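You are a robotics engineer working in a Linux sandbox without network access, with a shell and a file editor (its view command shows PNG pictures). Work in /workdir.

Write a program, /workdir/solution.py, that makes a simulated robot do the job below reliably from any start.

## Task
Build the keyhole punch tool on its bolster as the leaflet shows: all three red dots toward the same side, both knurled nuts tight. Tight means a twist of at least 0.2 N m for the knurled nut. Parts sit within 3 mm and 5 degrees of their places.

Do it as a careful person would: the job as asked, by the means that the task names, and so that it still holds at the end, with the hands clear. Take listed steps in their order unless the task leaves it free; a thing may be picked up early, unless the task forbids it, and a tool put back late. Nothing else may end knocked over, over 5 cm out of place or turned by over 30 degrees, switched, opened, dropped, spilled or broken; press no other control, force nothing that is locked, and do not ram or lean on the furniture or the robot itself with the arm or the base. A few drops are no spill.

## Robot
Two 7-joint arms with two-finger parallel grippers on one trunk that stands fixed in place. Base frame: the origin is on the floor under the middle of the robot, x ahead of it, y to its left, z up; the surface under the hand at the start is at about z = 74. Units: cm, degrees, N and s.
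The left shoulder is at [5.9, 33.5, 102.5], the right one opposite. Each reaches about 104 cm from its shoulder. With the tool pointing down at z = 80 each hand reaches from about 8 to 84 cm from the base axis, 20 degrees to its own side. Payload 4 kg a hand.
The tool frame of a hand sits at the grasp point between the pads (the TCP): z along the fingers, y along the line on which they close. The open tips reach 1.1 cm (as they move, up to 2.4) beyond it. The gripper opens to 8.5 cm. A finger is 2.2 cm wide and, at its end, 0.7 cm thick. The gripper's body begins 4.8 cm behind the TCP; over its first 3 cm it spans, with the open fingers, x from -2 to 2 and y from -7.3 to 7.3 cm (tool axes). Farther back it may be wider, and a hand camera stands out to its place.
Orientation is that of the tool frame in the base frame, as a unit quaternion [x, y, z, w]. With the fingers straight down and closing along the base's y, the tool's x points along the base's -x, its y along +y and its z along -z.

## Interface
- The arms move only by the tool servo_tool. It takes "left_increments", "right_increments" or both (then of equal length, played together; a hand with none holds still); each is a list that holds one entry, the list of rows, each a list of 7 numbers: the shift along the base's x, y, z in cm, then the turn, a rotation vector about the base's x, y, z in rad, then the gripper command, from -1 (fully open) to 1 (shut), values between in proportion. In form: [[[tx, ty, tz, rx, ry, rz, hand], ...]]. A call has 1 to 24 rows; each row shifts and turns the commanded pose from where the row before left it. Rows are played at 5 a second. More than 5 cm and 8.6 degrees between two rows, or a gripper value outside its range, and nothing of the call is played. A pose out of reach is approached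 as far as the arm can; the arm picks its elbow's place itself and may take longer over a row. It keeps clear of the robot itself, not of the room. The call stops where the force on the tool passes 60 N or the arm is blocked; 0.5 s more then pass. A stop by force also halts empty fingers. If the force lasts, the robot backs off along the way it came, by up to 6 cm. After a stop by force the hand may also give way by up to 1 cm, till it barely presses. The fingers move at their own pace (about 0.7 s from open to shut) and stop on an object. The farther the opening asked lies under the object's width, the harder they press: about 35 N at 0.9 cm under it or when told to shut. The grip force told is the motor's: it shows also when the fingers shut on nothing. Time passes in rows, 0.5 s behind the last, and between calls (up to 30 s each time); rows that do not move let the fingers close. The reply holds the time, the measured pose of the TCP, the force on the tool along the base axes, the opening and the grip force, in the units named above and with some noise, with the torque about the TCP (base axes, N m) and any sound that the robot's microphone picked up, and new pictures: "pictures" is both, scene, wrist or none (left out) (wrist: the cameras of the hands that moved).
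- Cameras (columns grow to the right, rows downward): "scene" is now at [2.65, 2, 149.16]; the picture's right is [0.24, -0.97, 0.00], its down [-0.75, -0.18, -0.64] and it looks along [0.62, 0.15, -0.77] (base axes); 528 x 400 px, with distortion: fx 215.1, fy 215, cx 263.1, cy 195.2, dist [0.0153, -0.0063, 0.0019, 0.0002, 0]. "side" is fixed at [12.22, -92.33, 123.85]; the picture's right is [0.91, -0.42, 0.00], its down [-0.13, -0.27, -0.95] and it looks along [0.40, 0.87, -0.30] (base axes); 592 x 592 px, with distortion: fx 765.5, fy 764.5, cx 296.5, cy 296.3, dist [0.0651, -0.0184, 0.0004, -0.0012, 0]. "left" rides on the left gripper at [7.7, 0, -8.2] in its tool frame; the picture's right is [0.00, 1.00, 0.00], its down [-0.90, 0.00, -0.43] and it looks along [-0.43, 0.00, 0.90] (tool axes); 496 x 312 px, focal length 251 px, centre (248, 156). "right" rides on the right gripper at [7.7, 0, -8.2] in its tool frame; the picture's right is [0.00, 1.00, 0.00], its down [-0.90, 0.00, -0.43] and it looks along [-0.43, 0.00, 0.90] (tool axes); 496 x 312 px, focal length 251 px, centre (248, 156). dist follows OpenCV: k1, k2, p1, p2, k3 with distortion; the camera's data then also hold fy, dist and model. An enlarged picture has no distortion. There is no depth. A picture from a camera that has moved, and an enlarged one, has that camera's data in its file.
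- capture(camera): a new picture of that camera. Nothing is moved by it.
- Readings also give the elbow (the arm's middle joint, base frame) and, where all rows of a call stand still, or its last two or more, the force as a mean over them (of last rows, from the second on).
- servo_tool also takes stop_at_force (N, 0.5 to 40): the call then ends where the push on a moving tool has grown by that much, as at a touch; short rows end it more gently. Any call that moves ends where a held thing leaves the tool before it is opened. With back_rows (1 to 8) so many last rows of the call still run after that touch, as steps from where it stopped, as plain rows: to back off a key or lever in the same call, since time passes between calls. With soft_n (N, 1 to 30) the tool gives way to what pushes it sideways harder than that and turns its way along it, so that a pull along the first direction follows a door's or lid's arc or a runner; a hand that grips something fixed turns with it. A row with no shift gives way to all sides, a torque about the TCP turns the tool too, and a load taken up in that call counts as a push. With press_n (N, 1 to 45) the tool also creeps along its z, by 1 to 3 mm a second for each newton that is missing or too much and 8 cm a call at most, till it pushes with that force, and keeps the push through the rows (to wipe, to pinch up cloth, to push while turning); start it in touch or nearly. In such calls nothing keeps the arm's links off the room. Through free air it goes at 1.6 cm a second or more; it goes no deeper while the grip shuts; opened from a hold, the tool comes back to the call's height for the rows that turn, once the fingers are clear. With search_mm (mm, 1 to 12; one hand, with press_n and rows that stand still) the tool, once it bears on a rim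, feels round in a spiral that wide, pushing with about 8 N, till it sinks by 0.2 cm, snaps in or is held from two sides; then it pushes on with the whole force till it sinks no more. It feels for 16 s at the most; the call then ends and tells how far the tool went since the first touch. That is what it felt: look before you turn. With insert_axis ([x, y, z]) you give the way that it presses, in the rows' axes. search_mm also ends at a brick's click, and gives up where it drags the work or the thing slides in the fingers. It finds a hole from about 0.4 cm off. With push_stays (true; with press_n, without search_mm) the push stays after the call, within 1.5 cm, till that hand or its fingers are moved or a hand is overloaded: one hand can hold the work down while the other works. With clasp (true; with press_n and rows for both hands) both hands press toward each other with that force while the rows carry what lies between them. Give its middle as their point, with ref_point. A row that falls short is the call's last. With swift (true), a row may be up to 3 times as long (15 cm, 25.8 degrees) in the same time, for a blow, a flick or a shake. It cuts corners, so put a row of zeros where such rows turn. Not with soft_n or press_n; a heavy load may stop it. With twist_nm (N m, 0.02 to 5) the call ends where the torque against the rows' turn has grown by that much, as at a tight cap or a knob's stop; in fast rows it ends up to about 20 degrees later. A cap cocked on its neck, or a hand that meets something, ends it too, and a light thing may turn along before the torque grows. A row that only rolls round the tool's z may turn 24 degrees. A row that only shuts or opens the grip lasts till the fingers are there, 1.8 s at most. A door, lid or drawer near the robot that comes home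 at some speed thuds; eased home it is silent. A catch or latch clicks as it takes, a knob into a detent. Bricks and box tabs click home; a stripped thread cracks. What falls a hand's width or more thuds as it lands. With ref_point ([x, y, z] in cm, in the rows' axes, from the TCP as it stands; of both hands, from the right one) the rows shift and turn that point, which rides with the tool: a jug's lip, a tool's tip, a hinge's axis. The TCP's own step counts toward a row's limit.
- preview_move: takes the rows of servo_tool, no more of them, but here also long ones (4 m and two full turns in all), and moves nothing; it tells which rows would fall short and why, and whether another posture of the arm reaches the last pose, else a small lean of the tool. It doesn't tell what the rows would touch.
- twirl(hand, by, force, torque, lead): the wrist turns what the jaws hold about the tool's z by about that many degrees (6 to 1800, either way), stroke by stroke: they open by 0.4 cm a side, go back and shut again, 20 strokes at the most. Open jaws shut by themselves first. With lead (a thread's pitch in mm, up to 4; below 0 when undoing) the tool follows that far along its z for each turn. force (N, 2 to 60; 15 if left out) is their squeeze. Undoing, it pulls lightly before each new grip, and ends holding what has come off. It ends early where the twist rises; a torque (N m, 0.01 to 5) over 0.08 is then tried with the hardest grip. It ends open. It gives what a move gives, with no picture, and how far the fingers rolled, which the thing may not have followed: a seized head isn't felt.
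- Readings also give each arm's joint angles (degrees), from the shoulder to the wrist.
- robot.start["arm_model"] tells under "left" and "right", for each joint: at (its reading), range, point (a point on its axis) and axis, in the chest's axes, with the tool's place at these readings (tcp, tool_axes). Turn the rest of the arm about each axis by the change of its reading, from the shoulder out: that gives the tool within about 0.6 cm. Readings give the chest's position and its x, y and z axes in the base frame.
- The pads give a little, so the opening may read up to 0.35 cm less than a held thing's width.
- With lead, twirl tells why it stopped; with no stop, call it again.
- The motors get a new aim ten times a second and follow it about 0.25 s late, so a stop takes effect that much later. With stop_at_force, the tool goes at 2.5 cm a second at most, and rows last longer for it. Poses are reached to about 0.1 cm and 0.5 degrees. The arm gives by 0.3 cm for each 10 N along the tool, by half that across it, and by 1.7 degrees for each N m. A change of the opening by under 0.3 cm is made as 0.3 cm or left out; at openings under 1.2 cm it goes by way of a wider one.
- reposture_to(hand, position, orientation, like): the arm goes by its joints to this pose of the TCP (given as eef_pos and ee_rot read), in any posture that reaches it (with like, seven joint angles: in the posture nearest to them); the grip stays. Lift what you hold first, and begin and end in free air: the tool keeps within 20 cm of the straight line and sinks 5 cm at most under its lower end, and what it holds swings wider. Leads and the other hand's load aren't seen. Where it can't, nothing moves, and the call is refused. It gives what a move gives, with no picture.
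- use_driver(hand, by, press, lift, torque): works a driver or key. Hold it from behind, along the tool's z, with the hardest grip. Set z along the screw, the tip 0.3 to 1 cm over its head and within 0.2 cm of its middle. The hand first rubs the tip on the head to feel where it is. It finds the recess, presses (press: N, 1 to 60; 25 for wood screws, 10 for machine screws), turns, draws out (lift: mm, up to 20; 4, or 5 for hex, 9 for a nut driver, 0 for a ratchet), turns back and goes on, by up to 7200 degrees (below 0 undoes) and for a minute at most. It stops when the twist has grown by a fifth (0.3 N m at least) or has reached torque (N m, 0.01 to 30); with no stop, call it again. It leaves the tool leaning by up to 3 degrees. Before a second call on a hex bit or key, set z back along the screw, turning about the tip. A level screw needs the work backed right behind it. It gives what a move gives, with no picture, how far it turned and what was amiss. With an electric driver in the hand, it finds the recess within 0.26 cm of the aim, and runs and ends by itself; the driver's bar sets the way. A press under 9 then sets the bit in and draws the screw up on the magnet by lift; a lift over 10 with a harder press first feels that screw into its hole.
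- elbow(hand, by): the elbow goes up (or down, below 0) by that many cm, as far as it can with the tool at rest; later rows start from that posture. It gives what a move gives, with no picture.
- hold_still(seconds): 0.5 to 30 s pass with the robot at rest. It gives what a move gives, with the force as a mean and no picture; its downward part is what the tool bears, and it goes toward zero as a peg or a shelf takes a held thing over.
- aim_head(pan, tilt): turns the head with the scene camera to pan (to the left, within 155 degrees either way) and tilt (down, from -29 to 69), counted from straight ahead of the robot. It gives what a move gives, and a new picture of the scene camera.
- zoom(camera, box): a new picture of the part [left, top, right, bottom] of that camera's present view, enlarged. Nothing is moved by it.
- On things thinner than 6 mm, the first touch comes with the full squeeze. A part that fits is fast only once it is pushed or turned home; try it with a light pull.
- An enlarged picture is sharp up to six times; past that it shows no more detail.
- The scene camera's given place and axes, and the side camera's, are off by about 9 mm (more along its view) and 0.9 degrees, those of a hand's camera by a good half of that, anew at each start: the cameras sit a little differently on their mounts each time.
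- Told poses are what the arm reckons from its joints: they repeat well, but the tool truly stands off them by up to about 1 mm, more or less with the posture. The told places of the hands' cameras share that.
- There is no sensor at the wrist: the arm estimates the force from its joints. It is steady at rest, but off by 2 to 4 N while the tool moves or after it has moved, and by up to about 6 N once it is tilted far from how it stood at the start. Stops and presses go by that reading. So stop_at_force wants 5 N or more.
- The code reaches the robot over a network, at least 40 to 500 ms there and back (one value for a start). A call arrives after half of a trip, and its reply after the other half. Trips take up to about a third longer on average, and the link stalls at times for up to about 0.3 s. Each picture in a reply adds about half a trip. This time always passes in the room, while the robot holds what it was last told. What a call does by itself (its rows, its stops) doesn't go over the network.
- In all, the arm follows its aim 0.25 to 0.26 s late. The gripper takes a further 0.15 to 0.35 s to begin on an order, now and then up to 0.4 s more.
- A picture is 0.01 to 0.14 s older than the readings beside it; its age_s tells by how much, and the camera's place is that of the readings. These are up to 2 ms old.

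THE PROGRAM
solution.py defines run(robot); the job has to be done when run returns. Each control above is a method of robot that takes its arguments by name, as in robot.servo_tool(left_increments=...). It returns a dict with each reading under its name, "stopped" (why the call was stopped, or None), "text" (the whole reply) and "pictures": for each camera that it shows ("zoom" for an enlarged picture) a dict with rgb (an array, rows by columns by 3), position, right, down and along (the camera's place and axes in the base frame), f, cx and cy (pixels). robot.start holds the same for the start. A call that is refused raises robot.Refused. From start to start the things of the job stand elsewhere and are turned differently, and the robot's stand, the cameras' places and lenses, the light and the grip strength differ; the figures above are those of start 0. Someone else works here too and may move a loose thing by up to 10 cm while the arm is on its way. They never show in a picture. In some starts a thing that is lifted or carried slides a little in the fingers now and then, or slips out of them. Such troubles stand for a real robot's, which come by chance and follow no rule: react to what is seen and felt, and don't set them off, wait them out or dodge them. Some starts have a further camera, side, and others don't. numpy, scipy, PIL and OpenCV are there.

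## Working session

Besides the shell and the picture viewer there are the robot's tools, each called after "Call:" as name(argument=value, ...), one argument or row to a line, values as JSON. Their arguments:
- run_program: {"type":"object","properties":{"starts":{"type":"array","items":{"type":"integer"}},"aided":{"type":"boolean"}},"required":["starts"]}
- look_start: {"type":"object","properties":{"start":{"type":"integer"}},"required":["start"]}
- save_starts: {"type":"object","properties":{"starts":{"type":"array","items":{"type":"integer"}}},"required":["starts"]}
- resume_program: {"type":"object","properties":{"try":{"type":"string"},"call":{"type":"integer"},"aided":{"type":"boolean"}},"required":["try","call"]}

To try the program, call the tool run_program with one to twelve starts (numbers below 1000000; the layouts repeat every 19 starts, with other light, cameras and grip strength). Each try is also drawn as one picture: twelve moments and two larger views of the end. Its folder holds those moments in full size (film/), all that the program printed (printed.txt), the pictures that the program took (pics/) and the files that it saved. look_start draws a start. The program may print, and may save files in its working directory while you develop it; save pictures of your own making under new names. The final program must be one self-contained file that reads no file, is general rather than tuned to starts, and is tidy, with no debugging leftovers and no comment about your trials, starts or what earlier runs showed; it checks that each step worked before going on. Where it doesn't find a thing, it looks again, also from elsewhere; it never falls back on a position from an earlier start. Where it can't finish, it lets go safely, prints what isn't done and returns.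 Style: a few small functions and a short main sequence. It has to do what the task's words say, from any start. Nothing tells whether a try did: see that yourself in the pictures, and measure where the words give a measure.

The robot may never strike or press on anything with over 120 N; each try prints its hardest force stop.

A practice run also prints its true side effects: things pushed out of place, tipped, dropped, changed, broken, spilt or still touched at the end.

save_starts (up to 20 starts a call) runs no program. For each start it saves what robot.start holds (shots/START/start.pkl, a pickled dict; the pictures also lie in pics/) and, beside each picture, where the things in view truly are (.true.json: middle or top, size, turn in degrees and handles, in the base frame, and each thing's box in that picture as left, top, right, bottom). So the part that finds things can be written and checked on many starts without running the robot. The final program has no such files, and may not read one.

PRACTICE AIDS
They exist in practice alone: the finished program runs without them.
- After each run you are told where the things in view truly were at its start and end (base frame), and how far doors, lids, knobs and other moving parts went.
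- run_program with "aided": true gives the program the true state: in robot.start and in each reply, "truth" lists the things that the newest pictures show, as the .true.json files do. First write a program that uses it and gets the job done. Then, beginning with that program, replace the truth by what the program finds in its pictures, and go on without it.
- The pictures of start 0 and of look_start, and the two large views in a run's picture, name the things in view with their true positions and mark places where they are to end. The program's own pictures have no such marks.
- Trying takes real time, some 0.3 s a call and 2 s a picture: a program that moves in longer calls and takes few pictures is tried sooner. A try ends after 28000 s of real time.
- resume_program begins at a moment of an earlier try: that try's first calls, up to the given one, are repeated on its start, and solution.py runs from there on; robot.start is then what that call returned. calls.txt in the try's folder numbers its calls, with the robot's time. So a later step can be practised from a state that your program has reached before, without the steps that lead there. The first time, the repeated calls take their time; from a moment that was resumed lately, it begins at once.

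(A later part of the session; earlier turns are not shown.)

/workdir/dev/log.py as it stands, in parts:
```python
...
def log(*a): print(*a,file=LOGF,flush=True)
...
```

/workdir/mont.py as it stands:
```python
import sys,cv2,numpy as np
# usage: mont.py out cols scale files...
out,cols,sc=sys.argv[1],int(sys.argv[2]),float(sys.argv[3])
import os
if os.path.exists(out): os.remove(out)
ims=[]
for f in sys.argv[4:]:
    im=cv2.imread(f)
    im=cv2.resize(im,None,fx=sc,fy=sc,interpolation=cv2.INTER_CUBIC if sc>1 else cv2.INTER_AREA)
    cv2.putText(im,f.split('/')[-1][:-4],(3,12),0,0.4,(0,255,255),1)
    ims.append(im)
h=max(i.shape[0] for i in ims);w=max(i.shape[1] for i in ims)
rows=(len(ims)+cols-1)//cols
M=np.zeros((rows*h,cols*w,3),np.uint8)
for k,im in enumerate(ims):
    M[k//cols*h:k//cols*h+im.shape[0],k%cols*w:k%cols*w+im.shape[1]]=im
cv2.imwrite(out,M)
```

Call:
run_program(
  starts=[2,3,5,6,10,12,14,15,18,11],
  aided=true,
)

```text
start 2: the program ran to its end; ended at 3486 s after 1277 calls; force stops 0; side effects: none; picture: runs/016_start2/film.png
truly, at the start (base frame, cm): keyhole die middle [55.1, -35.9, 77.9], turned -88.0 degrees; keyhole punch middle [41.8, -30.5, 76.5], turned 13.0 degrees; stripper plate middle [42.5, 12.8, 74.4], turned -101.0 degrees; punch plate middle [55.8, 24.0, 75.9], turned -81.0 degrees; shank plate middle [67.8, 15.7, 75.9], turned 178.0 degrees; guide pillar middle [69.1, -23.8, 79.0], turned -88.0 degrees; round die middle [54.7, -24.3, 77.9], turned -88.0 degrees; stock guide middle [44.9, -4.8, 74.5], turned -78.0 degrees; die spring middle [61.9, -24.1, 78.3], turned -88.0 degrees; round punch middle [73.8, -15.4, 76.5], turned 100.0 degrees; guide pillar middle [69.3, -29.6, 79.0], turned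 -88.0 degrees; round die middle [54.9, -30.1, 77.9], turned -88.0 degrees; stock guide middle [66.4, 8.2, 74.5], turned -91.0 degrees; die spring middle [62.1, -29.9, 78.3], turned -88.0 degrees; round punch middle [43.9, -15.6, 76.5], turned 8.0 degrees; knurled nut middle [55.3, -41.7, 77.4], turned -88.0 degrees
truly, at the end (base frame, cm): keyhole die middle [58.0, -5.4, 76.5], turned -90.0 degrees; keyhole punch middle [41.8, -30.5, 76.5], turned 13.0 degrees; stripper plate middle [42.5, 12.8, 74.4], turned -101.0 degrees; punch plate middle [55.8, 24.0, 75.9], turned -81.0 degrees; shank plate middle [67.8, 15.7, 75.9], turned 178.0 degrees; guide pillar middle [58.0, 2.7, 79.1], turned -60.0 degrees; round die middle [58.0, -2.3, 76.5], turned -15.0 degrees; stock guide middle [58.0, -10.7, 77.3], turned -90.0 degrees; die spring middle [61.9, -24.1, 78.3], turned -88.0 degrees; round punch middle [73.8, -15.4, 76.5], turned 100.0 degrees; guide pillar middle [58.8, -9.3, 78.6], turned 12.0 degrees; round die middle [58.0, -8.7, 76.5], turned 0.0 degrees; stock guide middle [58.0, -0.3, 77.3], turned -89.0 degrees; die spring middle [62.1, -29.9, 78.3], turned -88.0 degrees; round punch middle [43.9, -15.6, 76.5], turned 8.0 degrees; knurled nut middle [55.3, -41.7, 77.4], turned -88.0 degrees
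Stopped, as a guide pillar is not to be found. Not done: fitting a guide pillar, fitting a stripper plate, fitting a die spring, fitting a die spring, fitting a punch plate, fitting a keyhole punch, fitting a round punch, fitting a round punch, fitting a shank plate, fitting a knurled nut, fitting a knurled nut, tightening the nuts.

start 3: the program ran to its end; ended at 1799 s after 608 calls; force stops 0; side effects: none; picture: runs/016_start3/film.png
truly, at the start (base frame, cm): keyhole die middle [51.6, -25.3, 77.9], turned -100.0 degrees; keyhole punch middle [38.6, -13.1, 76.5], turned -12.0 degrees; stripper plate middle [34.9, 28.7, 74.4], turned 33.0 degrees; punch plate middle [58.2, 27.7, 75.9], turned -88.0 degrees; shank plate middle [74.4, 27.1, 75.9], turned 130.0 degrees; guide pillar middle [67.9, -16.4, 79.0], turned -100.0 degrees; round die middle [53.7, -13.8, 77.9], turned -100.0 degrees; stock guide middle [75.9, -11.6, 74.5], turned -12.0 degrees; die spring middle [60.8, -15.1, 78.3], turned -100.0 degrees; round punch middle [44.6, -4.1, 76.5], turned -138.0 degrees; guide pillar middle [66.8, -22.1, 79.0], turned -100.0 degrees; round die middle [52.7, -19.5, 77.9], turned -100.0 degrees; stock guide middle [71.0, 9.9, 74.5], turned 72.0 degrees; die spring middle [59.7, -20.8, 78.3], turned -100.0 degrees; round punch middle [81.2, -29.7, 76.5], turned 60.0 degrees; knurled nut middle [50.6, -31.0, 77.4], turned -100.0 degrees
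truly, at the end (base frame, cm): keyhole die middle [58.0, 4.5, 76.5], turned -90.0 degrees; keyhole punch middle [58.0, 4.5, 80.9], turned -92.0 degrees; stripper plate middle [58.0, 4.5, 78.3], turned -90.0 degrees; punch plate middle [58.0, 4.5, 83.6], turned -92.0 degrees; shank plate middle [58.0, 4.5, 85.3], turned 88.0 degrees; guide pillar middle [58.1, 12.7, 79.1], turned 56.0 degrees; round die middle [58.0, 7.7, 76.5], turned -30.0 degrees; stock guide middle [58.0, -0.7, 77.3], turned 90.0 degrees; die spring middle [58.1, 12.7, 80.2], turned -75.0 degrees; round punch middle [58.1, 7.7, 80.9], turned -170.0 degrees; guide pillar middle [57.9, -3.7, 79.1], turned -79.0 degrees; round die middle [58.0, 1.3, 76.5], turned -29.0 degrees; stock guide middle [58.0, 9.7, 77.3], turned -90.0 degrees; die spring middle [57.8, -3.7, 80.2], turned -91.0 degrees; round punch middle [57.9, 1.3, 80.9], turned 148.0 degrees; knurled nut middle [57.8, -0.7, 84.8], turned -155.0 degrees

start 5: the program ran to its end; ended at 1320 s after 420 calls; force stops 0; side effects: none; picture: runs/016_start5/film.png
truly, at the start (base frame, cm): keyhole die middle [56.9, -24.2, 77.9], turned -83.0 degrees; keyhole punch middle [42.3, -21.5, 76.5], turned 68.0 degrees; stripper plate middle [35.3, 22.3, 74.4], turned -55.0 degrees; punch plate middle [52.4, 29.0, 75.9], turned -120.0 degrees; shank plate middle [67.2, 21.8, 75.9], turned 112.0 degrees; guide pillar middle [69.8, -11.0, 79.0], turned -83.0 degrees; round die middle [55.5, -12.7, 77.9], turned -83.0 degrees; stock guide middle [75.3, 9.4, 74.5], turned 33.0 degrees; die spring middle [62.6, -11.9, 78.3], turned -83.0 degrees; round punch middle [47.1, -22.8, 76.5], turned 150.0 degrees; guide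 pillar middle [70.5, -16.8, 79.0], turned -83.0 degrees; round die middle [56.2, -18.5, 77.9], turned -83.0 degrees; stock guide middle [44.1, -0.2, 74.5], turned 175.0 degrees; die spring middle [63.3, -17.6, 78.3], turned -83.0 degrees; round punch middle [75.5, -0.8, 76.5], turned -1.0 degrees; knurled nut middle [57.6, -30.0, 77.4], turned -83.0 degrees
truly, at the end (base frame, cm): keyhole die middle [58.0, 4.3, 77.2], turned -90.0 degrees; keyhole punch middle [42.3, -21.5, 76.5], turned 68.0 degrees; stripper plate middle [35.3, 22.3, 74.4], turned -55.0 degrees; punch plate middle [52.4, 29.0, 75.9], turned -120.0 degrees; shank plate middle [67.2, 21.8, 75.9], turned 112.0 degrees; guide pillar middle [69.8, -11.0, 79.0], turned -83.0 degrees; round die middle [55.5, -12.7, 77.9], turned -83.0 degrees; stock guide middle [75.3, 9.4, 74.5], turned 33.0 degrees; die spring middle [62.6, -11.9, 78.3], turned -83.0 degrees; round punch middle [47.1, -22.8, 76.5], turned 150.0 degrees; guide pillar middle [70.5, -16.8, 79.0], turned -83.0 degrees; round die middle [56.2, -18.5, 77.9], turned -83.0 degrees; stock guide middle [44.1, -0.2, 74.5], turned 175.0 degrees; die spring middle [63.3, -17.6, 78.3], turned -83.0 degrees; round punch middle [75.5, -0.8, 76.5], turned -1.0 degrees; knurled nut middle [57.6, -30.0, 77.4], turned -83.0 degrees
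Stopped, as a keyhole die is not to be found. Not done: fitting a keyhole die, fitting a round die, fitting a round die, fitting a stock guide, fitting a stock guide, fitting a guide pillar, fitting a guide pillar, fitting a stripper plate, fitting a die spring, fitting a die spring, fitting a punch plate, fitting a keyhole punch, fitting a round punch, fitting a round punch, fitting a shank plate, fitting a knurled nut, fitting a knurled nut, tightening the nuts.

start 6: the program ran to its end; ended at 1762 s after 580 calls; force stops 0; side effects: none; picture: runs/016_start6/film.png
truly, at the start (base frame, cm): keyhole die middle [53.4, -24.7, 77.9], turned -92.0 degrees; keyhole punch middle [70.1, -1.2, 76.5], turned 71.0 degrees; stripper plate middle [52.4, 32.9, 74.4], turned 94.0 degrees; punch plate middle [66.3, 31.7, 75.9], turned -65.0 degrees; shank plate middle [43.1, 16.0, 75.9], turned 3.0 degrees; guide pillar middle [68.1, -13.6, 79.0], turned -92.0 degrees; round die middle [53.7, -13.1, 77.9], turned -92.0 degrees; stock guide middle [71.7, 13.0, 74.5], turned 2.0 degrees; die spring middle [60.9, -13.3, 78.3], turned -92.0 degrees; round punch middle [78.6, -23.8, 76.5], turned 76.0 degrees; guide pillar middle [67.9, -19.4, 79.0], turned -92.0 degrees; round die middle [53.5, -18.9, 77.9], turned -92.0 degrees; stock guide middle [39.4, 1.7, 74.5], turned -28.0 degrees; die spring middle [60.7, -19.1, 78.3], turned -92.0 degrees; round punch middle [79.2, -19.8, 76.5], turned 118.0 degrees; knurled nut middle [53.2, -30.5, 77.4], turned -92.0 degrees
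truly, at the end (base frame, cm): keyhole die middle [58.0, 4.5, 76.5], turned -90.0 degrees; keyhole punch middle [58.0, 4.5, 80.9], turned -92.0 degrees; stripper plate middle [58.0, 4.5, 78.3], turned 90.0 degrees; punch plate middle [58.0, 4.6, 83.6], turned -92.0 degrees; shank plate middle [58.0, 4.5, 85.3], turned -92.0 degrees; guide pillar middle [58.1, 12.7, 79.1], turned -56.0 degrees; round die middle [58.0, 7.7, 76.5], turned -30.0 degrees; stock guide middle [58.0, 9.7, 77.3], turned 90.0 degrees; die spring middle [58.2, 12.7, 80.2], turned -9.0 degrees; round punch middle [57.9, 1.4, 80.9], turned 45.0 degrees; guide pillar middle [57.9, -3.7, 79.1], turned -59.0 degrees; round die middle [58.0, 1.3, 76.5], turned -15.0 degrees; stock guide middle [58.0, -0.6, 77.3], turned -90.0 degrees; die spring middle [57.9, -3.7, 80.2], turned -76.0 degrees; round punch middle [58.1, 7.8, 80.9], turned 177.0 degrees; knurled nut middle [57.9, -0.6, 84.8], turned -141.0 degrees

start 10: the program ran to its end; ended at 2815 s after 1049 calls; force stops 0; side effects: none; picture: runs/016_start10/film.png
truly, at the start (base frame, cm): keyhole die middle [56.5, -17.7, 77.9], turned -91.0 degrees; keyhole punch middle [52.0, -20.6, 76.5], turned 2.0 degrees; stripper plate middle [48.9, 34.6, 74.4], turned -135.0 degrees; punch plate middle [69.8, 34.8, 75.9], turned 42.0 degrees; shank plate middle [47.9, 16.0, 75.9], turned 151.0 degrees; guide pillar middle [71.0, -6.2, 79.0], turned -91.0 degrees; round die middle [56.6, -6.1, 77.9], turned -91.0 degrees; stock guide middle [44.4, 6.2, 74.5], turned 52.0 degrees; die spring middle [63.8, -6.1, 78.3], turned -91.0 degrees; round punch middle [79.7, 7.9, 76.5], turned -159.0 degrees; guide pillar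 middle [70.9, -12.0, 79.0], turned -91.0 degrees; round die middle [56.5, -11.9, 77.9], turned -91.0 degrees; stock guide middle [84.3, -23.8, 74.5], turned 66.0 degrees; die spring middle [63.7, -11.9, 78.3], turned -91.0 degrees; round punch middle [45.8, -10.5, 76.5], turned -126.0 degrees; knurled nut middle [56.4, -23.5, 77.4], turned -91.0 degrees
truly, at the end (base frame, cm): keyhole die middle [63.0, 9.5, 76.5], turned -90.0 degrees; keyhole punch middle [52.0, -20.6, 76.5], turned 2.0 degrees; stripper plate middle [63.0, 9.6, 78.3], turned 90.0 degrees; punch plate middle [78.0, 10.4, 75.9], turned -91.0 degrees; shank plate middle [40.0, 17.9, 75.9], turned 150.0 degrees; guide pillar middle [63.0, 1.3, 79.1], turned -40.0 degrees; round die middle [63.0, 12.7, 76.5], turned -135.0 degrees; stock guide middle [63.0, 14.7, 77.4], turned 90.0 degrees; die spring middle [63.0, 17.7, 80.2], turned -45.0 degrees; round punch middle [81.9, 8.2, 75.1], turned -119.0 degrees; guide pillar middle [63.0, 17.7, 79.1], turned -53.0 degrees; round die middle [63.0, 6.3, 76.5], turned -136.0 degrees; stock guide middle [63.0, 4.3, 77.3], turned 90.0 degrees; die spring middle [63.0, 1.4, 80.2], turned -75.0 degrees; round punch middle [45.8, -10.5, 76.5], turned -126.0 degrees; knurled nut middle [56.4, -23.5, 77.4], turned -91.0 degrees
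Stopped, as fitting a punch plate does not succeed. Not done: fitting a punch plate, fitting a keyhole punch, fitting a round punch, fitting a round punch, fitting a shank plate, fitting a knurled nut, fitting a knurled nut, tightening the nuts.

start 12: the program ran to its end; ended at 1582 s after 540 calls; force stops 0; side effects: none; picture: runs/016_start12/film.png
truly, at the start (base frame, cm): keyhole die middle [54.3, -25.2, 77.9], turned -90.0 degrees; keyhole punch middle [44.0, -24.4, 76.5], turned 30.0 degrees; stripper plate middle [38.4, 27.0, 74.4], turned -141.0 degrees; punch plate middle [57.4, 28.3, 75.9], turned -104.0 degrees; shank plate middle [70.2, 23.7, 75.9], turned -60.0 degrees; guide pillar middle [68.7, -13.6, 79.0], turned -90.0 degrees; round die middle [54.3, -13.6, 77.9], turned -90.0 degrees; stock guide middle [76.5, -9.9, 74.5], turned 155.0 degrees; die spring middle [61.5, -13.6, 78.3], turned -90.0 degrees; round punch middle [74.5, -16.8, 76.5], turned -48.0 degrees; guide pillar middle [68.7, -19.4, 79.0], turned -90.0 degrees; round die middle [54.3, -19.4, 77.9], turned -90.0 degrees; stock guide middle [76.1, 5.9, 74.5], turned 115.0 degrees; die spring middle [61.5, -19.4, 78.3], turned -90.0 degrees; round punch middle [41.6, -4.0, 76.5], turned -151.0 degrees; knurled nut middle [54.3, -31.0, 77.4], turned -90.0 degrees
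truly, at the end (base frame, cm): keyhole die middle [58.0, 4.5, 76.5], turned -90.0 degrees; keyhole punch middle [49.1, 6.3, 74.8], turned 13.0 degrees; stripper plate middle [58.0, 4.6, 78.3], turned 90.0 degrees; punch plate middle [58.1, 4.5, 83.6], turned 90.0 degrees; shank plate middle [70.2, 23.7, 75.9], turned -60.0 degrees; guide pillar middle [58.0, 12.7, 79.1], turned -58.0 degrees; round die middle [58.0, 7.7, 76.5], turned -15.0 degrees; stock guide middle [58.0, -0.7, 77.3], turned 90.0 degrees; die spring middle [58.0, 12.7, 80.2], turned -60.0 degrees; round punch middle [74.5, -16.8, 76.5], turned -48.0 degrees; guide pillar middle [58.0, -3.7, 79.1], turned -77.0 degrees; round die middle [58.0, 1.3, 76.5], turned -26.0 degrees; stock guide middle [58.0, 9.7, 77.3], turned -90.0 degrees; die spring middle [58.0, -3.7, 80.2], turned -75.0 degrees; round punch middle [41.6, -4.0, 76.5], turned -151.0 degrees; knurled nut middle [54.3, -31.0, 77.4], turned -90.0 degrees
Stopped, as fitting a keyhole punch does not succeed. Not done: fitting a keyhole punch, fitting a round punch, fitting a round punch, fitting a shank plate, fitting a knurled nut, fitting a knurled nut, tightening the nuts.

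start 14: the program ran to its end; ended at 2713 s after 826 calls; force stops 0; side effects: none; picture: runs/016_start14/film.png
truly, at the start (base frame, cm): keyhole die middle [57.1, -36.2, 77.9], turned -90.0 degrees; keyhole punch middle [46.3, -31.7, 76.5], turned 81.0 degrees; stripper plate middle [65.2, 25.4, 74.4], turned -166.0 degrees; punch plate middle [38.8, 4.0, 75.9], turned -90.0 degrees; shank plate middle [75.9, 10.1, 75.9], turned -85.0 degrees; guide pillar middle [71.5, -24.6, 79.0], turned -90.0 degrees; round die middle [57.1, -24.6, 77.9], turned -90.0 degrees; stock guide middle [45.9, -3.5, 74.5], turned 161.0 degrees; die spring middle [64.3, -24.6, 78.3], turned -90.0 degrees; round punch middle [39.6, -23.3, 76.5], turned 144.0 degrees; guide pillar middle [71.5, -30.4, 79.0], turned -90.0 degrees; round die middle [57.1, -30.4, 77.9], turned -90.0 degrees; stock guide middle [57.2, 13.7, 74.5], turned 65.0 degrees; die spring middle [64.3, -30.4, 78.3], turned -90.0 degrees; round punch middle [48.3, -11.5, 76.5], turned 47.0 degrees; knurled nut middle [57.1, -42.0, 77.4], turned -90.0 degrees
truly, at the end (base frame, cm): keyhole die middle [58.0, -5.5, 76.5], turned -90.0 degrees; keyhole punch middle [46.3, -31.7, 76.5], turned 81.0 degrees; stripper plate middle [58.0, -5.5, 78.7], turned 90.0 degrees; punch plate middle [38.8, 4.0, 75.9], turned -90.0 degrees; shank plate middle [75.9, 10.1, 75.9], turned -85.0 degrees; guide pillar middle [58.0, 2.7, 79.1], turned -79.0 degrees; round die middle [59.8, -15.6, 77.9], turned 56.0 degrees; stock guide middle [58.0, -10.7, 77.3], turned 91.0 degrees; die spring middle [58.0, 2.6, 80.1], turned -76.0 degrees; round punch middle [39.6, -23.3, 76.5], turned 144.0 degrees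; guide pillar middle [58.0, -13.7, 79.1], turned -79.0 degrees; round die middle [58.0, -8.7, 76.5], turned 0.0 degrees; stock guide middle [58.0, -0.3, 77.4], turned 90.0 degrees; die spring middle [64.9, -29.9, 78.3], turned -105.0 degrees; round punch middle [48.3, -11.5, 76.5], turned 47.0 degrees; knurled nut middle [57.1, -42.0, 77.4], turned -90.0 degrees
Stopped, as fitting a die spring does not succeed. Not done: fitting a die spring, fitting a punch plate, fitting a keyhole punch, fitting a round punch, fitting a round punch, fitting a shank plate, fitting a knurled nut, fitting a knurled nut, tightening the nuts.

start 15: the program ran to its end; ended at 2280 s after 660 calls; force stops 0; side effects: none; picture: runs/016_start15/film.png
truly, at the start (base frame, cm): keyhole die middle [48.1, -27.0, 77.9], turned -86.0 degrees; keyhole punch middle [69.7, -10.9, 76.5], turned 63.0 degrees; stripper plate middle [35.6, 24.2, 74.4], turned -130.0 degrees; punch plate middle [60.3, 36.0, 75.9], turned 54.0 degrees; shank plate middle [73.9, 17.3, 75.9], turned -69.0 degrees; guide pillar middle [61.5, -14.3, 79.0], turned -86.0 degrees; round die middle [47.2, -15.4, 77.9], turned -86.0 degrees; stock guide middle [45.0, 5.3, 74.5], turned 55.0 degrees; die spring middle [54.3, -14.9, 78.3], turned -86.0 degrees; round punch middle [42.4, -6.2, 76.5], turned 125.0 degrees; guide pillar middle [62.0, -20.1, 79.0], turned -86.0 degrees; round die middle [47.6, -21.2, 77.9], turned -86.0 degrees; stock guide middle [72.7, -1.5, 74.5], turned -167.0 degrees; die spring middle [54.8, -20.6, 78.3], turned -86.0 degrees; round punch middle [74.3, -10.6, 76.5], turned -115.0 degrees; knurled nut middle [48.5, -32.8, 77.4], turned -86.0 degrees
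truly, at the end (base frame, cm): keyhole die middle [58.0, 4.5, 76.5], turned -90.0 degrees; keyhole punch middle [58.0, 4.5, 80.9], turned -92.0 degrees; stripper plate middle [58.0, 4.6, 78.3], turned -90.0 degrees; punch plate middle [58.0, 4.6, 83.6], turned -92.0 degrees; shank plate middle [58.0, 4.6, 85.3], turned -92.0 degrees; guide pillar middle [58.1, 12.7, 79.1], turned 166.0 degrees; round die middle [58.0, 7.7, 76.5], turned -136.0 degrees; stock guide middle [58.0, 9.7, 77.3], turned 90.0 degrees; die spring middle [58.1, 12.8, 80.2], turned -61.0 degrees; round punch middle [58.0, 7.8, 80.9], turned 92.0 degrees; guide pillar middle [57.9, -3.7, 79.1], turned -58.0 degrees; round die middle [58.0, 1.3, 76.5], turned 5.0 degrees; stock guide middle [58.0, -0.7, 77.3], turned -90.0 degrees; die spring middle [57.9, -3.7, 80.2], turned -76.0 degrees; round punch middle [57.9, 1.4, 80.9], turned 47.0 degrees; knurled nut middle [57.8, -0.6, 84.8], turned -59.0 degrees

start 18: the program ran to its end; ended at 1057 s after 410 calls; force stops 0; side effects: none; picture: runs/016_start18/film.png
truly, at the start (base frame, cm): keyhole die middle [52.0, -25.3, 77.9], turned -89.0 degrees; keyhole punch middle [46.9, -30.3, 76.5], turned 59.0 degrees; stripper plate middle [39.0, 5.8, 74.4], turned -81.0 degrees; punch plate middle [41.3, 27.0, 75.9], turned -1.0 degrees; shank plate middle [68.0, 42.6, 75.9], turned 38.0 degrees; guide pillar middle [66.2, -13.4, 79.0], turned -89.0 degrees; round die middle [51.8, -13.7, 77.9], turned -89.0 degrees; stock guide middle [75.5, -6.0, 74.5], turned 87.0 degrees; die spring middle [59.0, -13.6, 78.3], turned -89.0 degrees; round punch middle [77.7, -2.0, 76.5], turned 53.0 degrees; guide pillar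 middle [66.3, -19.2, 79.0], turned -89.0 degrees; round die middle [51.9, -19.5, 77.9], turned -89.0 degrees; stock guide middle [70.4, 1.8, 74.5], turned -36.0 degrees; die spring middle [59.1, -19.4, 78.3], turned -89.0 degrees; round punch middle [73.9, -9.8, 76.5], turned -60.0 degrees; knurled nut middle [52.1, -31.1, 77.4], turned -89.0 degrees
truly, at the end (base frame, cm): keyhole die middle [58.0, 4.5, 76.5], turned -90.0 degrees; keyhole punch middle [46.9, -30.3, 76.5], turned 59.0 degrees; stripper plate middle [39.0, 5.8, 74.4], turned -81.0 degrees; punch plate middle [41.3, 27.0, 75.9], turned -1.0 degrees; shank plate middle [68.0, 42.6, 75.9], turned 38.0 degrees; guide pillar middle [66.2, -13.4, 79.0], turned -89.0 degrees; round die middle [58.0, 7.7, 76.5], turned -135.0 degrees; stock guide middle [75.5, -6.0, 74.5], turned 87.0 degrees; die spring middle [59.8, -13.9, 78.3], turned -89.0 degrees; round punch middle [77.7, -2.0, 76.5], turned 53.0 degrees; guide pillar middle [66.3, -19.2, 79.0], turned -89.0 degrees; round die middle [58.0, 1.3, 76.5], turned 45.0 degrees; stock guide middle [58.0, 9.7, 77.3], turned -90.0 degrees; die spring middle [59.1, -19.4, 78.3], turned -89.0 degrees; round punch middle [73.9, -9.8, 76.5], turned -60.0 degrees; knurled nut middle [52.1, -31.1, 77.4], turned -89.0 degrees
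Stopped, as fitting a stock guide does not succeed. Not done: fitting a stock guide, fitting a guide pillar, fitting a guide pillar, fitting a stripper plate, fitting a die spring, fitting a die spring, fitting a punch plate, fitting a keyhole punch, fitting a round punch, fitting a round punch, fitting a shank plate, fitting a knurled nut, fitting a knurled nut, tightening the nuts.

start 11: the program ran to its end; ended at 2037 s after 686 calls; force stops 0; side effects: none; picture: runs/016_start11/film.png
truly, at the start (base frame, cm): keyhole die middle [56.2, -32.8, 77.9], turned -88.0 degrees; keyhole punch middle [81.4, 2.6, 76.5], turned 154.0 degrees; stripper plate middle [43.4, 14.9, 74.4], turned -142.0 degrees; punch plate middle [74.2, 27.7, 75.9], turned -116.0 degrees; shank plate middle [60.8, 21.3, 75.9], turned -67.0 degrees; guide pillar middle [70.2, -20.7, 79.0], turned -88.0 degrees; round die middle [55.8, -21.2, 77.9], turned -88.0 degrees; stock guide middle [80.7, -17.4, 74.5], turned 146.0 degrees; die spring middle [63.0, -20.9, 78.3], turned -88.0 degrees; round punch middle [46.3, -24.9, 76.5], turned 93.0 degrees; guide pillar middle [70.4, -26.5, 79.0], turned -88.0 degrees; round die middle [56.0, -27.0, 77.9], turned -88.0 degrees; stock guide middle [73.6, -2.6, 74.5], turned -23.0 degrees; die spring middle [63.2, -26.7, 78.3], turned -88.0 degrees; round punch middle [82.2, -2.5, 76.5], turned 10.0 degrees; knurled nut middle [56.4, -38.6, 77.4], turned -88.0 degrees
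truly, at the end (base frame, cm):
```

```bash
cd /workdir
cat > ev.sh <<'E'
#!/bin/bash
# ev.sh dir [max]: events
grep -E "^(TROUBLE|FAKE|FOUND|HELD|END)" $1/log.txt | sed -E 's/ cpu[0-9]+$//; s/out of the fingers//; s/  +/ /g; s/^TROUBLE (the|a)/T/' | uniq -c | sed -E 's/^ +1 //' | head -${2:-30} | cut -c1-${3:-150}
E
chmod +x ev.sh; for s in 3 6 11 15; do echo "## $s"; ./ev.sh runs/016_start$s 40 | grep -v "slipped"; grep -c slipped runs/016_start$s/log.txt; grep "^nut" runs/016_start$s/log.txt | sed -E 's/.*(left|right)//; s/the twist at the wrist rose to the torque asked for/T/' | tr '\n' ';'; echo; done
```

```text
## 3
FAKE stock guide [57.98 9.7 80.86]
FOUND stock guide [62.89 5.89 77.47] [0.19 0.05 0.98] 0.74 [([75.9, -11.6, 74.5], 0, -12.0), ([62.9, 5.9, 77.5], 168, -70.0)]
FAKE stock guide [66.1 -6.37 81.29]
FOUND stock guide [65.9 -4.95 74.6 ] [-0.8 0.6 -0. ] 0.71 [([65.9, -5.0, 74.6], 90, 144.0), ([58.0, 9.7, 77.3], 180, -90.0)]
FAKE guide pillar [58.07 12.69 79.11]
FOUND guide pillar [72.21 19.06 74.81] [0.94 0.34 0. ] 0.53 [([72.2, 19.1, 74.8], 90, 110.0), ([66.8, -22.1, 79.0], 0, -100.0)]
FAKE stripper plate [41.91 21.3 85.16]
FOUND stripper plate [38.8 24.82 74.39] [ 0. -0. 1.] 0.88 [([34.9, 28.7, 74.4], 0, 33.0)]
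FAKE punch plate [58.12 15.34 86.15]
FOUND punch plate [58. 24.56 77.47] [-0. 0.15 0.99] 0.71 [([58.0, 24.6, 77.4], 9, -91.0)]
FAKE shank plate [71.93 23.75 84.79]
FOUND shank plate [74.44 27.28 75.89] [0. 0. 1.] 0.82 [([74.5, 27.3, 75.9], 0, 130.0)]
END cpu116 mem 233 tight True
6
 1620.0 ; 2225.0 T; 503.0 T; 170.0 T; 10 T;
## 6
FAKE stock guide [49.86 0.25 81.35]
FOUND stock guide [42.81 4.41 74.55] [0. 0. 1.] 0.74 [([58.0, 9.7, 77.3], 0, 90.0), ([42.8, 4.4, 74.5], 0, -32.0)]
FAKE guide pillar [58.09 -3.78 81.59]
FOUND guide pillar [59.1 -5.09 81.5 ] [ 0. -0. 1.] 0.71 [([58.0, 12.7, 79.1], 0, -59.0), ([59.1, -5.1, 81.5], 0, -62.0)]
FAKE die spring [59.09 2.34 85.49]
FOUND die spring [60.28 -8.3 75.42] [ 0.28 -0.96 0. ] 0.62 [([60.3, -8.3, 75.4], 90, 16.0), ([60.7, -19.1, 78.3], 0, -92.0)]
FAKE round punch [ 67.77 -11.03 87.71]
FOUND round punch [ 67.18 -14.25 77.37] [-0.94 0.32 0.1 ] 0.53 [([67.2, -14.2, 77.4], 84, 83.0), ([58.0, 7.7, 80.9], 0, 178.0)]
END cpu114 mem 233 tight True
4
 1620.0 ; 2235.0 T; 420.0 it turns too hard, or the strokes slip, at about 0.24 N m; 193.0 T; 357.0 T;
## 11
FAKE keyhole die [ 57.83 -24.81 81.63]
FOUND keyhole die [ 56.33 -32.74 77.99] [ 0. -0. 1.] 0.79 [([56.3, -32.7, 77.9], 0, -88.0)]
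T fingers missed the round die
FOUND round die [ 59.53 -30.55 77.98] [-0. 0. 1.] 0.8 [([63.0, 2.7, 76.5], 0, -15.0), ([59.6, -30.6, 77.9], 0, -29.0)]
FAKE stock guide [66.06 -7.58 81. ]
FOUND stock guide [ 71.86 -14.15 74.65] [-0.01 0.04 1. ] 0.71 [([71.9, -14.1, 74.5], 180, -62.0), ([63.0, 4.7, 77.3], 0, -90.0)]
FAKE guide pillar [67.25 -9.35 80.67]
FOUND guide pillar [ 69.69 -19.08 81.53] [ 0. -0. 1.] 0.68 [([69.7, -19.1, 81.5], 0, -76.0), ([70.4, -26.5, 79.0], 0, -88.0)]
FAKE die spring [63.02 1.25 85.58]
FOUND die spring [ 65.63 -14.84 75.45] [-0.51 -0.86 -0. ] 0.65 [([65.6, -14.9, 75.4], 90, -31.0), ([63.2, -26.7, 78.3], 0, -88.0)]
FAKE round punch [63.02 -3.69 84.56]
FOUND round punch [62.99 -3.68 81.27] [-0.01 -0.01 1. ] 0.63 [([63.0, -3.6, 81.2], 3, 147.0), ([63.0, 2.7, 80.9], 0, 69.0)]
FAKE knurled nut [ 59.52 -23.27 84.26]
FOUND knurled nut [ 57.16 -35.2 77.52] [-0. 0. 1.] 0.83 [([57.2, -35.2, 77.4], 0, -84.0)]
END cpu142 mem 233 tight True
6
 1610.0 ; 2225.0 T; 711.0 T; 10 T; 17.0 T;
## 15
FAKE round die [50.53 -8.22 81.65]
FOUND round die [ 47.33 -15.64 77.85] [0. 0. 1.] 0.8 [([47.3, -15.7, 77.9], 0, -90.0), ([47.6, -21.2, 77.9], 0, -86.0)]
FAKE round die [ 51.97 -11.62 81.77]
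FOUND round die [ 49.49 -17.23 77.85] [0. 0. 1.] 0.79 [([58.0, 7.7, 76.5], 0, -135.0), ([49.5, -17.3, 77.9], 0, -71.0)]
FAKE guide pillar [58.85 5.76 80.7 ]
FOUND guide pillar [59.41 4.62 78.47] [-0.1 0.99 0.05] 0.53 [([59.4, 4.9, 78.5], 87, -9.0), ([62.0, -20.1, 79.0], 0, -86.0)]
FAKE guide pillar [ 60.29 -12.9 80.78]
FOUND guide pillar [ 61.94 -20.12 78.99] [ 0. -0. 1.] 0.82 [([58.0, 12.7, 79.1], 0, 160.0), ([61.9, -20.1, 79.0], 0, -74.0)]
T stripper plate is not where it was seen
FOUND stripper plate [30.48 15.95 74.42] [-0. 0. 1.] 0.94 [([30.5, 16.0, 74.4], 0, -130.0)]
FOUND round punch [42.52 -6.12 76.49] [ 0. -0. 1.] 0.75 [([42.5, -6.1, 76.5], 0, 124.0), ([74.3, -10.6, 76.5], 0, -115.0)]
FAKE round punch [65.77 -4.54 87.61]
FOUND round punch [67.85 -3.86 74.57] [-0.65 0.75 0.1 ] 0.51 [([57.9, 7.8, 80.9], 0, 93.0), ([67.9, -3.9, 74.6], 84, -156.0)]
FAKE knurled nut [58.04 9.79 89.78]
FOUND knurled nut [57.65 8.16 84.85] [-0. 0. 1.] 0.7 [([48.5, -32.8, 77.4], 0, -86.0)]
END cpu119 mem 234 tight True
7
 1620.0 ; 2224.0 T; 437.0 it turns too hard, or the strokes slip, at about 0.30 N m; 445.0 T; 45.0 T;
```

```bash
cd /workdir; for s in 2 5 10 12 14 18; do echo "## $s"; ./ev.sh runs/016_start$s 34 135; done
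```

```text
## 2
FAKE keyhole die [57.97 -5.38 81.64]
T keyhole die slipped 
FOUND keyhole die [ 58.5 -10.54 77.92] [ 0. -0. 1.] 0.78 [([58.5, -10.5, 77.9], 0, -86.0)]
FAKE stock guide [ 58.06 -10.69 81.45]
T stock guide slipped 
FOUND stock guide [50.13 -5.71 74.52] [-0. -0. 1.] 0.86 [([50.1, -5.7, 74.5], 0, -162.0), ([58.0, -0.3, 77.3], 0, -89.0)]
FAKE guide pillar [ 58.08 -13.64 81.6 ]
T guide pillar slipped 
FOUND guide pillar [58.02 19.07 74.79] [-0.16 0.99 0. ] 0.41 [([58.0, 2.7, 79.1], 0, -60.0), ([58.8, -9.3, 78.6], 93, 12.0)]
TROUBLE no hand can get at the guide pillar
FOUND guide pillar [58.04 19.09 74.8 ] [-0.16 0.99 0. ] 0.41 [([58.0, 2.7, 79.1], 0, -60.0), ([58.8, -9.3, 78.6], 93, 12.0)]
TROUBLE no hand can get at the guide pillar
FOUND guide pillar [58.02 19.07 74.8 ] [-0.16 0.99 0. ] 0.41 [([58.0, 2.7, 79.1], 0, -60.0), ([58.8, -9.3, 78.6], 93, 12.0)]
TROUBLE no hand can get at the guide pillar
FOUND guide pillar [58.05 19.07 74.8 ] [-0.16 0.99 0. ] 0.42 [([58.0, 2.7, 79.1], 0, -60.0), ([58.8, -9.3, 78.6], 93, 12.0)]
TROUBLE no hand can get at the guide pillar
T guide pillar is not to be found
END cpu491 mem 233 tight False
## 5
FAKE keyhole die [57.87 4.45 78.71]
T keyhole die slipped 
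T keyhole die is not to be found
END cpu350 mem 233 tight False
## 10
FAKE keyhole die [61.36 2.57 81.52]
T keyhole die slipped 
FOUND keyhole die [58.71 -8.42 77.92] [-0. -0. 1.] 0.84 [([58.7, -8.4, 77.9], 0, -89.0)]
T keyhole die slipped 
FOUND keyhole die [58.71 -9.04 77.92] [ 0. -0. 1.] 0.81 [([58.7, -9.0, 77.9], 0, -91.0)]
FAKE guide pillar [64.03 14.98 80.62]
T guide pillar slipped 
FOUND guide pillar [74.68 37.28 74.79] [ 0.74 0.67 -0. ] 0.45 [([84.1, 31.7, 74.8], 90, 53.0), ([70.9, -12.0, 79.0], 0, -91.0)]
TROUBLE no hand can get at the guide pillar
FOUND guide pillar [66.77 30.11 74.72] [-0.74 -0.67 0. ] 0.48 [([84.1, 31.7, 74.8], 90, 53.0), ([63.0, 17.7, 79.1], 0, -60.0)]
TROUBLE no hand can get at the guide pillar
FOUND guide pillar [66.78 30.1 74.72] [-0.74 -0.67 0. ] 0.49 [([84.1, 31.7, 74.8], 90, 53.0), ([63.0, 17.7, 79.1], 0, -60.0)]
TROUBLE no hand can get at the guide pillar
FOUND guide pillar [66.81 30.12 74.97] [-0.74 -0.67 -0.04] 0.5 [([84.1, 31.7, 74.8], 90, 53.0), ([63.0, 17.7, 79.1], 0, -60.0)]
TROUBLE no hand can get at the guide pillar
FOUND guide pillar [74.64 37.3 74.71] [ 0.75 0.66 -0.03] 0.47 [([84.1, 31.7, 74.8], 90, 53.0), ([63.0, 17.7, 79.1], 0, -60.0)]
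TROUBLE no hand can get at the guide pillar
FOUND guide pillar [84.11 31.7 74.8 ] [-0.8 0.6 -0. ] 0.46 [([84.1, 31.7, 74.8], 90, 53.0), ([63.0, 17.7, 79.1], 0, -60.0)]
FAKE stripper plate [57.97 18.47 86.28]
T stripper plate slipped 
FOUND stripper plate [57.36 23.41 74.4 ] [-0. 0. 1.] 0.76 [([57.3, 23.5, 74.4], 0, -179.0)]
FAKE die spring [62.99 17.73 85.82]
T die spring slipped 
FOUND die spring [63.28 12.03 80.18] [-0. 0. 1.] 0.84 [([63.3, 12.1, 80.2], 0, -75.0), ([63.7, -11.9, 78.3], 0, -91.0)]
FAKE punch plate [62.91 9.43 85.75]
T punch plate slipped 
FOUND punch plate [78.03 10.33 75.97] [-0. 0. 1.] 0.77 [([78.0, 10.4, 75.9], 0, -91.0)]
TROUBLE no hand can get at the punch plate
FOUND punch plate [78.04 10.32 75.97] [-0. 0. 1.] 0.79 [([78.0, 10.4, 75.9], 0, -91.0)]
TROUBLE no hand can get at the punch plate
FOUND punch plate [78.02 10.32 75.97] [-0. 0. 1.] 0.79 [([78.0, 10.4, 75.9], 0, -91.0)]
TROUBLE no hand can get at the punch plate
FOUND punch plate [78.02 10.33 75.96] [-0. 0. 1.] 0.78 [([78.0, 10.4, 75.9], 0, -91.0)]
TROUBLE no hand can get at the punch plate
## 12
T fingers missed the round die
FOUND round die [ 58.64 -24.93 77.9 ] [-0. 0. 1.] 0.78 [([58.0, 7.7, 76.5], 0, -15.0), ([58.7, -25.0, 77.9], 0, -117.0)]
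FAKE stock guide [64.46 8.31 81.32]
T stock guide slipped 
FOUND stock guide [75.82 3.83 74.61] [ 0.52 -0.85 0. ] 0.77 [([76.5, -9.9, 74.5], 0, 155.0), ([75.7, 3.8, 74.6], 90, 32.0)]
FAKE stripper plate [39.88 25.53 84.89]
T stripper plate slipped 
FOUND stripper plate [38.61 26.97 74.4 ] [-0. -0. 1.] 0.82 [([38.5, 27.0, 74.4], 0, -141.0)]
FAKE keyhole punch [56.43 1.48 87.87]
T keyhole punch slipped 
FOUND keyhole punch [49.19 6.34 74.73] [0.97 0.23 0.12] 0.66 [([49.1, 6.3, 74.8], 82, 13.0)]
TROUBLE no hand can get at the keyhole punch
FOUND keyhole punch [49.18 6.34 74.74] [0.97 0.22 0.12] 0.67 [([49.1, 6.3, 74.8], 82, 13.0)]
TROUBLE no hand can get at the keyhole punch
FOUND keyhole punch [49.19 6.34 74.75] [0.97 0.22 0.12] 0.64 [([49.1, 6.3, 74.8], 82, 13.0)]
TROUBLE no hand can get at the keyhole punch
FOUND keyhole punch [49.2 6.33 74.76] [0.97 0.23 0.12] 0.67 [([49.1, 6.3, 74.8], 82, 13.0)]
TROUBLE no hand can get at the keyhole punch
FOUND keyhole punch [49.18 6.33 74.73] [0.97 0.23 0.12] 0.68 [([49.1, 6.3, 74.8], 82, 13.0)]
TROUBLE no hand can get at the keyhole punch
FOUND keyhole punch [49.18 6.34 74.74] [0.97 0.23 0.12] 0.66 [([49.1, 6.3, 74.8], 82, 13.0)]
TROUBLE no hand can get at the keyhole punch
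FOUND keyhole punch [49.19 6.31 74.72] [0.97 0.23 0.12] 0.67 [([49.1, 6.3, 74.8], 82, 13.0)]
TROUBLE no hand can get at the keyhole punch
FOUND keyhole punch [49.2 6.33 74.73] [0.97 0.22 0.12] 0.64 [([49.1, 6.3, 74.8], 82, 13.0)]
TROUBLE no hand can get at the keyhole punch
FOUND keyhole punch [49.19 6.34 74.73] [0.97 0.22 0.12] 0.68 [([49.1, 6.3, 74.8], 82, 13.0)]
TROUBLE no hand can get at the keyhole punch
FOUND keyhole punch [49.19 6.32 74.74] [0.97 0.23 0.12] 0.66 [([49.1, 6.3, 74.8], 82, 13.0)]
TROUBLE no hand can get at the keyhole punch
FOUND keyhole punch [49.19 6.34 74.75] [0.97 0.23 0.12] 0.67 [([49.1, 6.3, 74.8], 82, 13.0)]
TROUBLE no hand can get at the keyhole punch
END cpu506 mem 233 tight False
## 14
FAKE keyhole die [ 57.6 -20.05 81.59]
T keyhole die slipped 
FOUND keyhole die [ 57.5 -33.88 77.9 ] [ 0. -0. -1.] 0.6 [([57.5, -33.9, 77.9], 180, 106.0)]
HELD UP
FAKE round die [57.91 -5.92 81.6 ]
T round die slipped 
FOUND round die [57.99 -2.39 75.71] [-0. 0.06 1. ] 0.62 [([58.3, -15.5, 77.9], 90, 40.0), ([57.1, -30.4, 77.9], 0, -90.0)]
T die spring does not sit in its place
FOUND die spring [57.95 2.87 80.02] [0. 0.05 1. ] 0.84 [([58.0, 2.8, 80.0], 4, -74.0), ([64.3, -30.4, 78.3], 0, -90.0)]
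T die spring does not go into its place
FOUND die spring [ 64.42 -30.48 78.32] [-0. 0. 1.] 0.83 [([58.0, 2.7, 80.1], 3, -74.0), ([64.4, -30.5, 78.3], 0, -91.0)]
T die spring does not go into its place
FOUND die spring [ 64.45 -30.46 78.33] [-0. 0. 1.] 0.72 [([58.0, 2.7, 80.1], 4, -73.0), ([64.4, -30.5, 78.3], 0, -92.0)]
T die spring does not go into its place
FOUND die spring [ 64.48 -30.44 78.34] [-0. 0. 1.] 0.82 [([58.0, 2.7, 80.1], 4, -74.0), ([64.5, -30.5, 78.3], 0, -93.0)]
T die spring does not go into its place
FOUND die spring [ 64.62 -30.4 78.32] [-0. 0. 1.] 0.76 [([58.0, 2.7, 80.1], 4, -74.0), ([64.6, -30.4, 78.3], 0, -95.0)]
T die spring does not go into its place
FOUND die spring [ 64.68 -30.34 78.35] [-0. 0. 1.] 0.84 [([58.0, 2.7, 80.1], 3, -74.0), ([64.7, -30.4, 78.3], 0, -104.0)]
T die spring slipped 
FOUND die spring [ 64.26 -30.41 78.35] [-0. 0. 1.] 0.81 [([58.0, 2.7, 80.1], 3, -74.0), ([64.2, -30.4, 78.3], 0, -105.0)]
T die spring does not go into its place
FOUND die spring [ 64.25 -30.44 78.33] [-0. 0. 1.] 0.8 [([58.0, 2.6, 80.1], 2, -74.0), ([64.2, -30.5, 78.3], 0, -105.0)]
T die spring does not go into its place
FOUND die spring [ 64.26 -30.38 78.32] [-0. 0. 1.] 0.83 [([58.0, 2.6, 80.1], 1, -74.0), ([64.2, -30.4, 78.3], 0, -105.0)]
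T die spring slipped 
FOUND die spring [ 64.81 -29.84 78.36] [-0. 0. 1.] 0.79 [([58.0, 2.6, 80.1], 1, -74.0), ([64.8, -29.9, 78.3], 0, -105.0)]
T die spring does not go into its place
FOUND die spring [ 64.78 -29.85 78.33] [-0. 0. 1.] 0.82 [([58.0, 2.6, 80.1], 1, -74.0), ([64.8, -29.9, 78.3], 0, -105.0)]
T die spring does not go into its place
FOUND die spring [ 64.82 -29.79 78.32] [-0. 0. 1.] 0.82 [([58.0, 2.6, 80.1], 3, -75.0), ([64.8, -29.8, 78.3], 0, -105.0)]
T die spring does not go into its place
END cpu135 mem 233 tight False
## 18
FAKE keyhole die [56.66 -2.21 81.52]
T keyhole die slipped 
FOUND keyhole die [ 56.92 -12.67 78.48] [ 0.87 -0.49 -0. ] 0.76 [([56.9, -12.6, 78.5], 90, -119.0)]
FAKE round die [58.02 1.33 81.64]
T round die slipped 
FOUND round die [44.24 -1.18 75.05] [0.4 0.92 0. ] 0.6 [([58.0, 7.7, 76.5], 0, -135.0), ([44.2, -1.2, 75.1], 90, 157.0)]
TROUBLE no hand can get at the stock guide
FOUND stock guide [75.51 -6.04 74.59] [-0. -0. 1.] 0.8 [([75.5, -6.0, 74.5], 0, 87.0), ([58.0, 9.7, 77.3], 0, -90.0)]
TROUBLE no hand can get at the stock guide
FOUND stock guide [75.51 -6.03 74.58] [-0. -0. 1.] 0.79 [([75.5, -6.0, 74.5], 0, 87.0), ([58.0, 9.7, 77.3], 0, -90.0)]
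TROUBLE no hand can get at the stock guide
FOUND stock guide [75.52 -6.04 74.58] [ 0. -0. 1.] 0.77 [([75.5, -6.0, 74.5], 0, 87.0), ([58.0, 9.7, 77.3], 0, -90.0)]
TROUBLE no hand can get at the stock guide
FOUND stock guide [75.51 -6.03 74.56] [-0. -0. 1.] 0.75 [([75.5, -6.0, 74.5], 0, 87.0), ([58.0, 9.7, 77.3], 0, -90.0)]
TROUBLE no hand can get at the stock guide
FOUND stock guide [75.5 -6.03 74.57] [-0. -0. 1.] 0.79 [([75.5, -6.0, 74.5], 0, 87.0), ([58.0, 9.7, 77.3], 0, -90.0)]
TROUBLE no hand can get at the stock guide
FOUND stock guide [75.51 -6.02 74.58] [-0. -0. 1.] 0.78 [([75.5, -6.0, 74.5], 0, 87.0), ([58.0, 9.7, 77.3], 0, -90.0)]
TROUBLE no hand can get at the stock guide
FOUND stock guide [75.52 -6.05 74.55] [-0. -0. 1.] 0.81 [([75.5, -6.0, 74.5], 0, 87.0), ([58.0, 9.7, 77.3], 0, -90.0)]
TROUBLE no hand can get at the stock guide
FOUND stock guide [75.52 -6.03 74.58] [-0. -0. 1.] 0.79 [([75.5, -6.0, 74.5], 0, 87.0), ([58.0, 9.7, 77.3], 0, -90.0)]
TROUBLE no hand can get at the stock guide
FOUND stock guide [75.52 -6.04 74.58] [-0. -0. 1.] 0.79 [([75.5, -6.0, 74.5], 0, 87.0), ([58.0, 9.7, 77.3], 0, -90.0)]
TROUBLE no hand can get at the stock guide
FOUND stock guide [75.51 -6.03 74.55] [-0. -0. 1.] 0.78 [([75.5, -6.0, 74.5], 0, 87.0), ([58.0, 9.7, 77.3], 0, -90.0)]
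TROUBLE no hand can get at the stock guide
FOUND stock guide [75.52 -6.04 74.57] [-0. -0. 1.] 0.81 [([75.5, -6.0, 74.5], 0, 87.0), ([58.0, 9.7, 77.3], 0, -90.0)]
TROUBLE no hand can get at the stock guide
END cpu232 mem 233 tight False
```

```bash
cd /workdir; python3 mont.py pics/q.png 3 1 runs/016_start{2,5,10,12,14,18}/final.png
```

```text
(no output)
```

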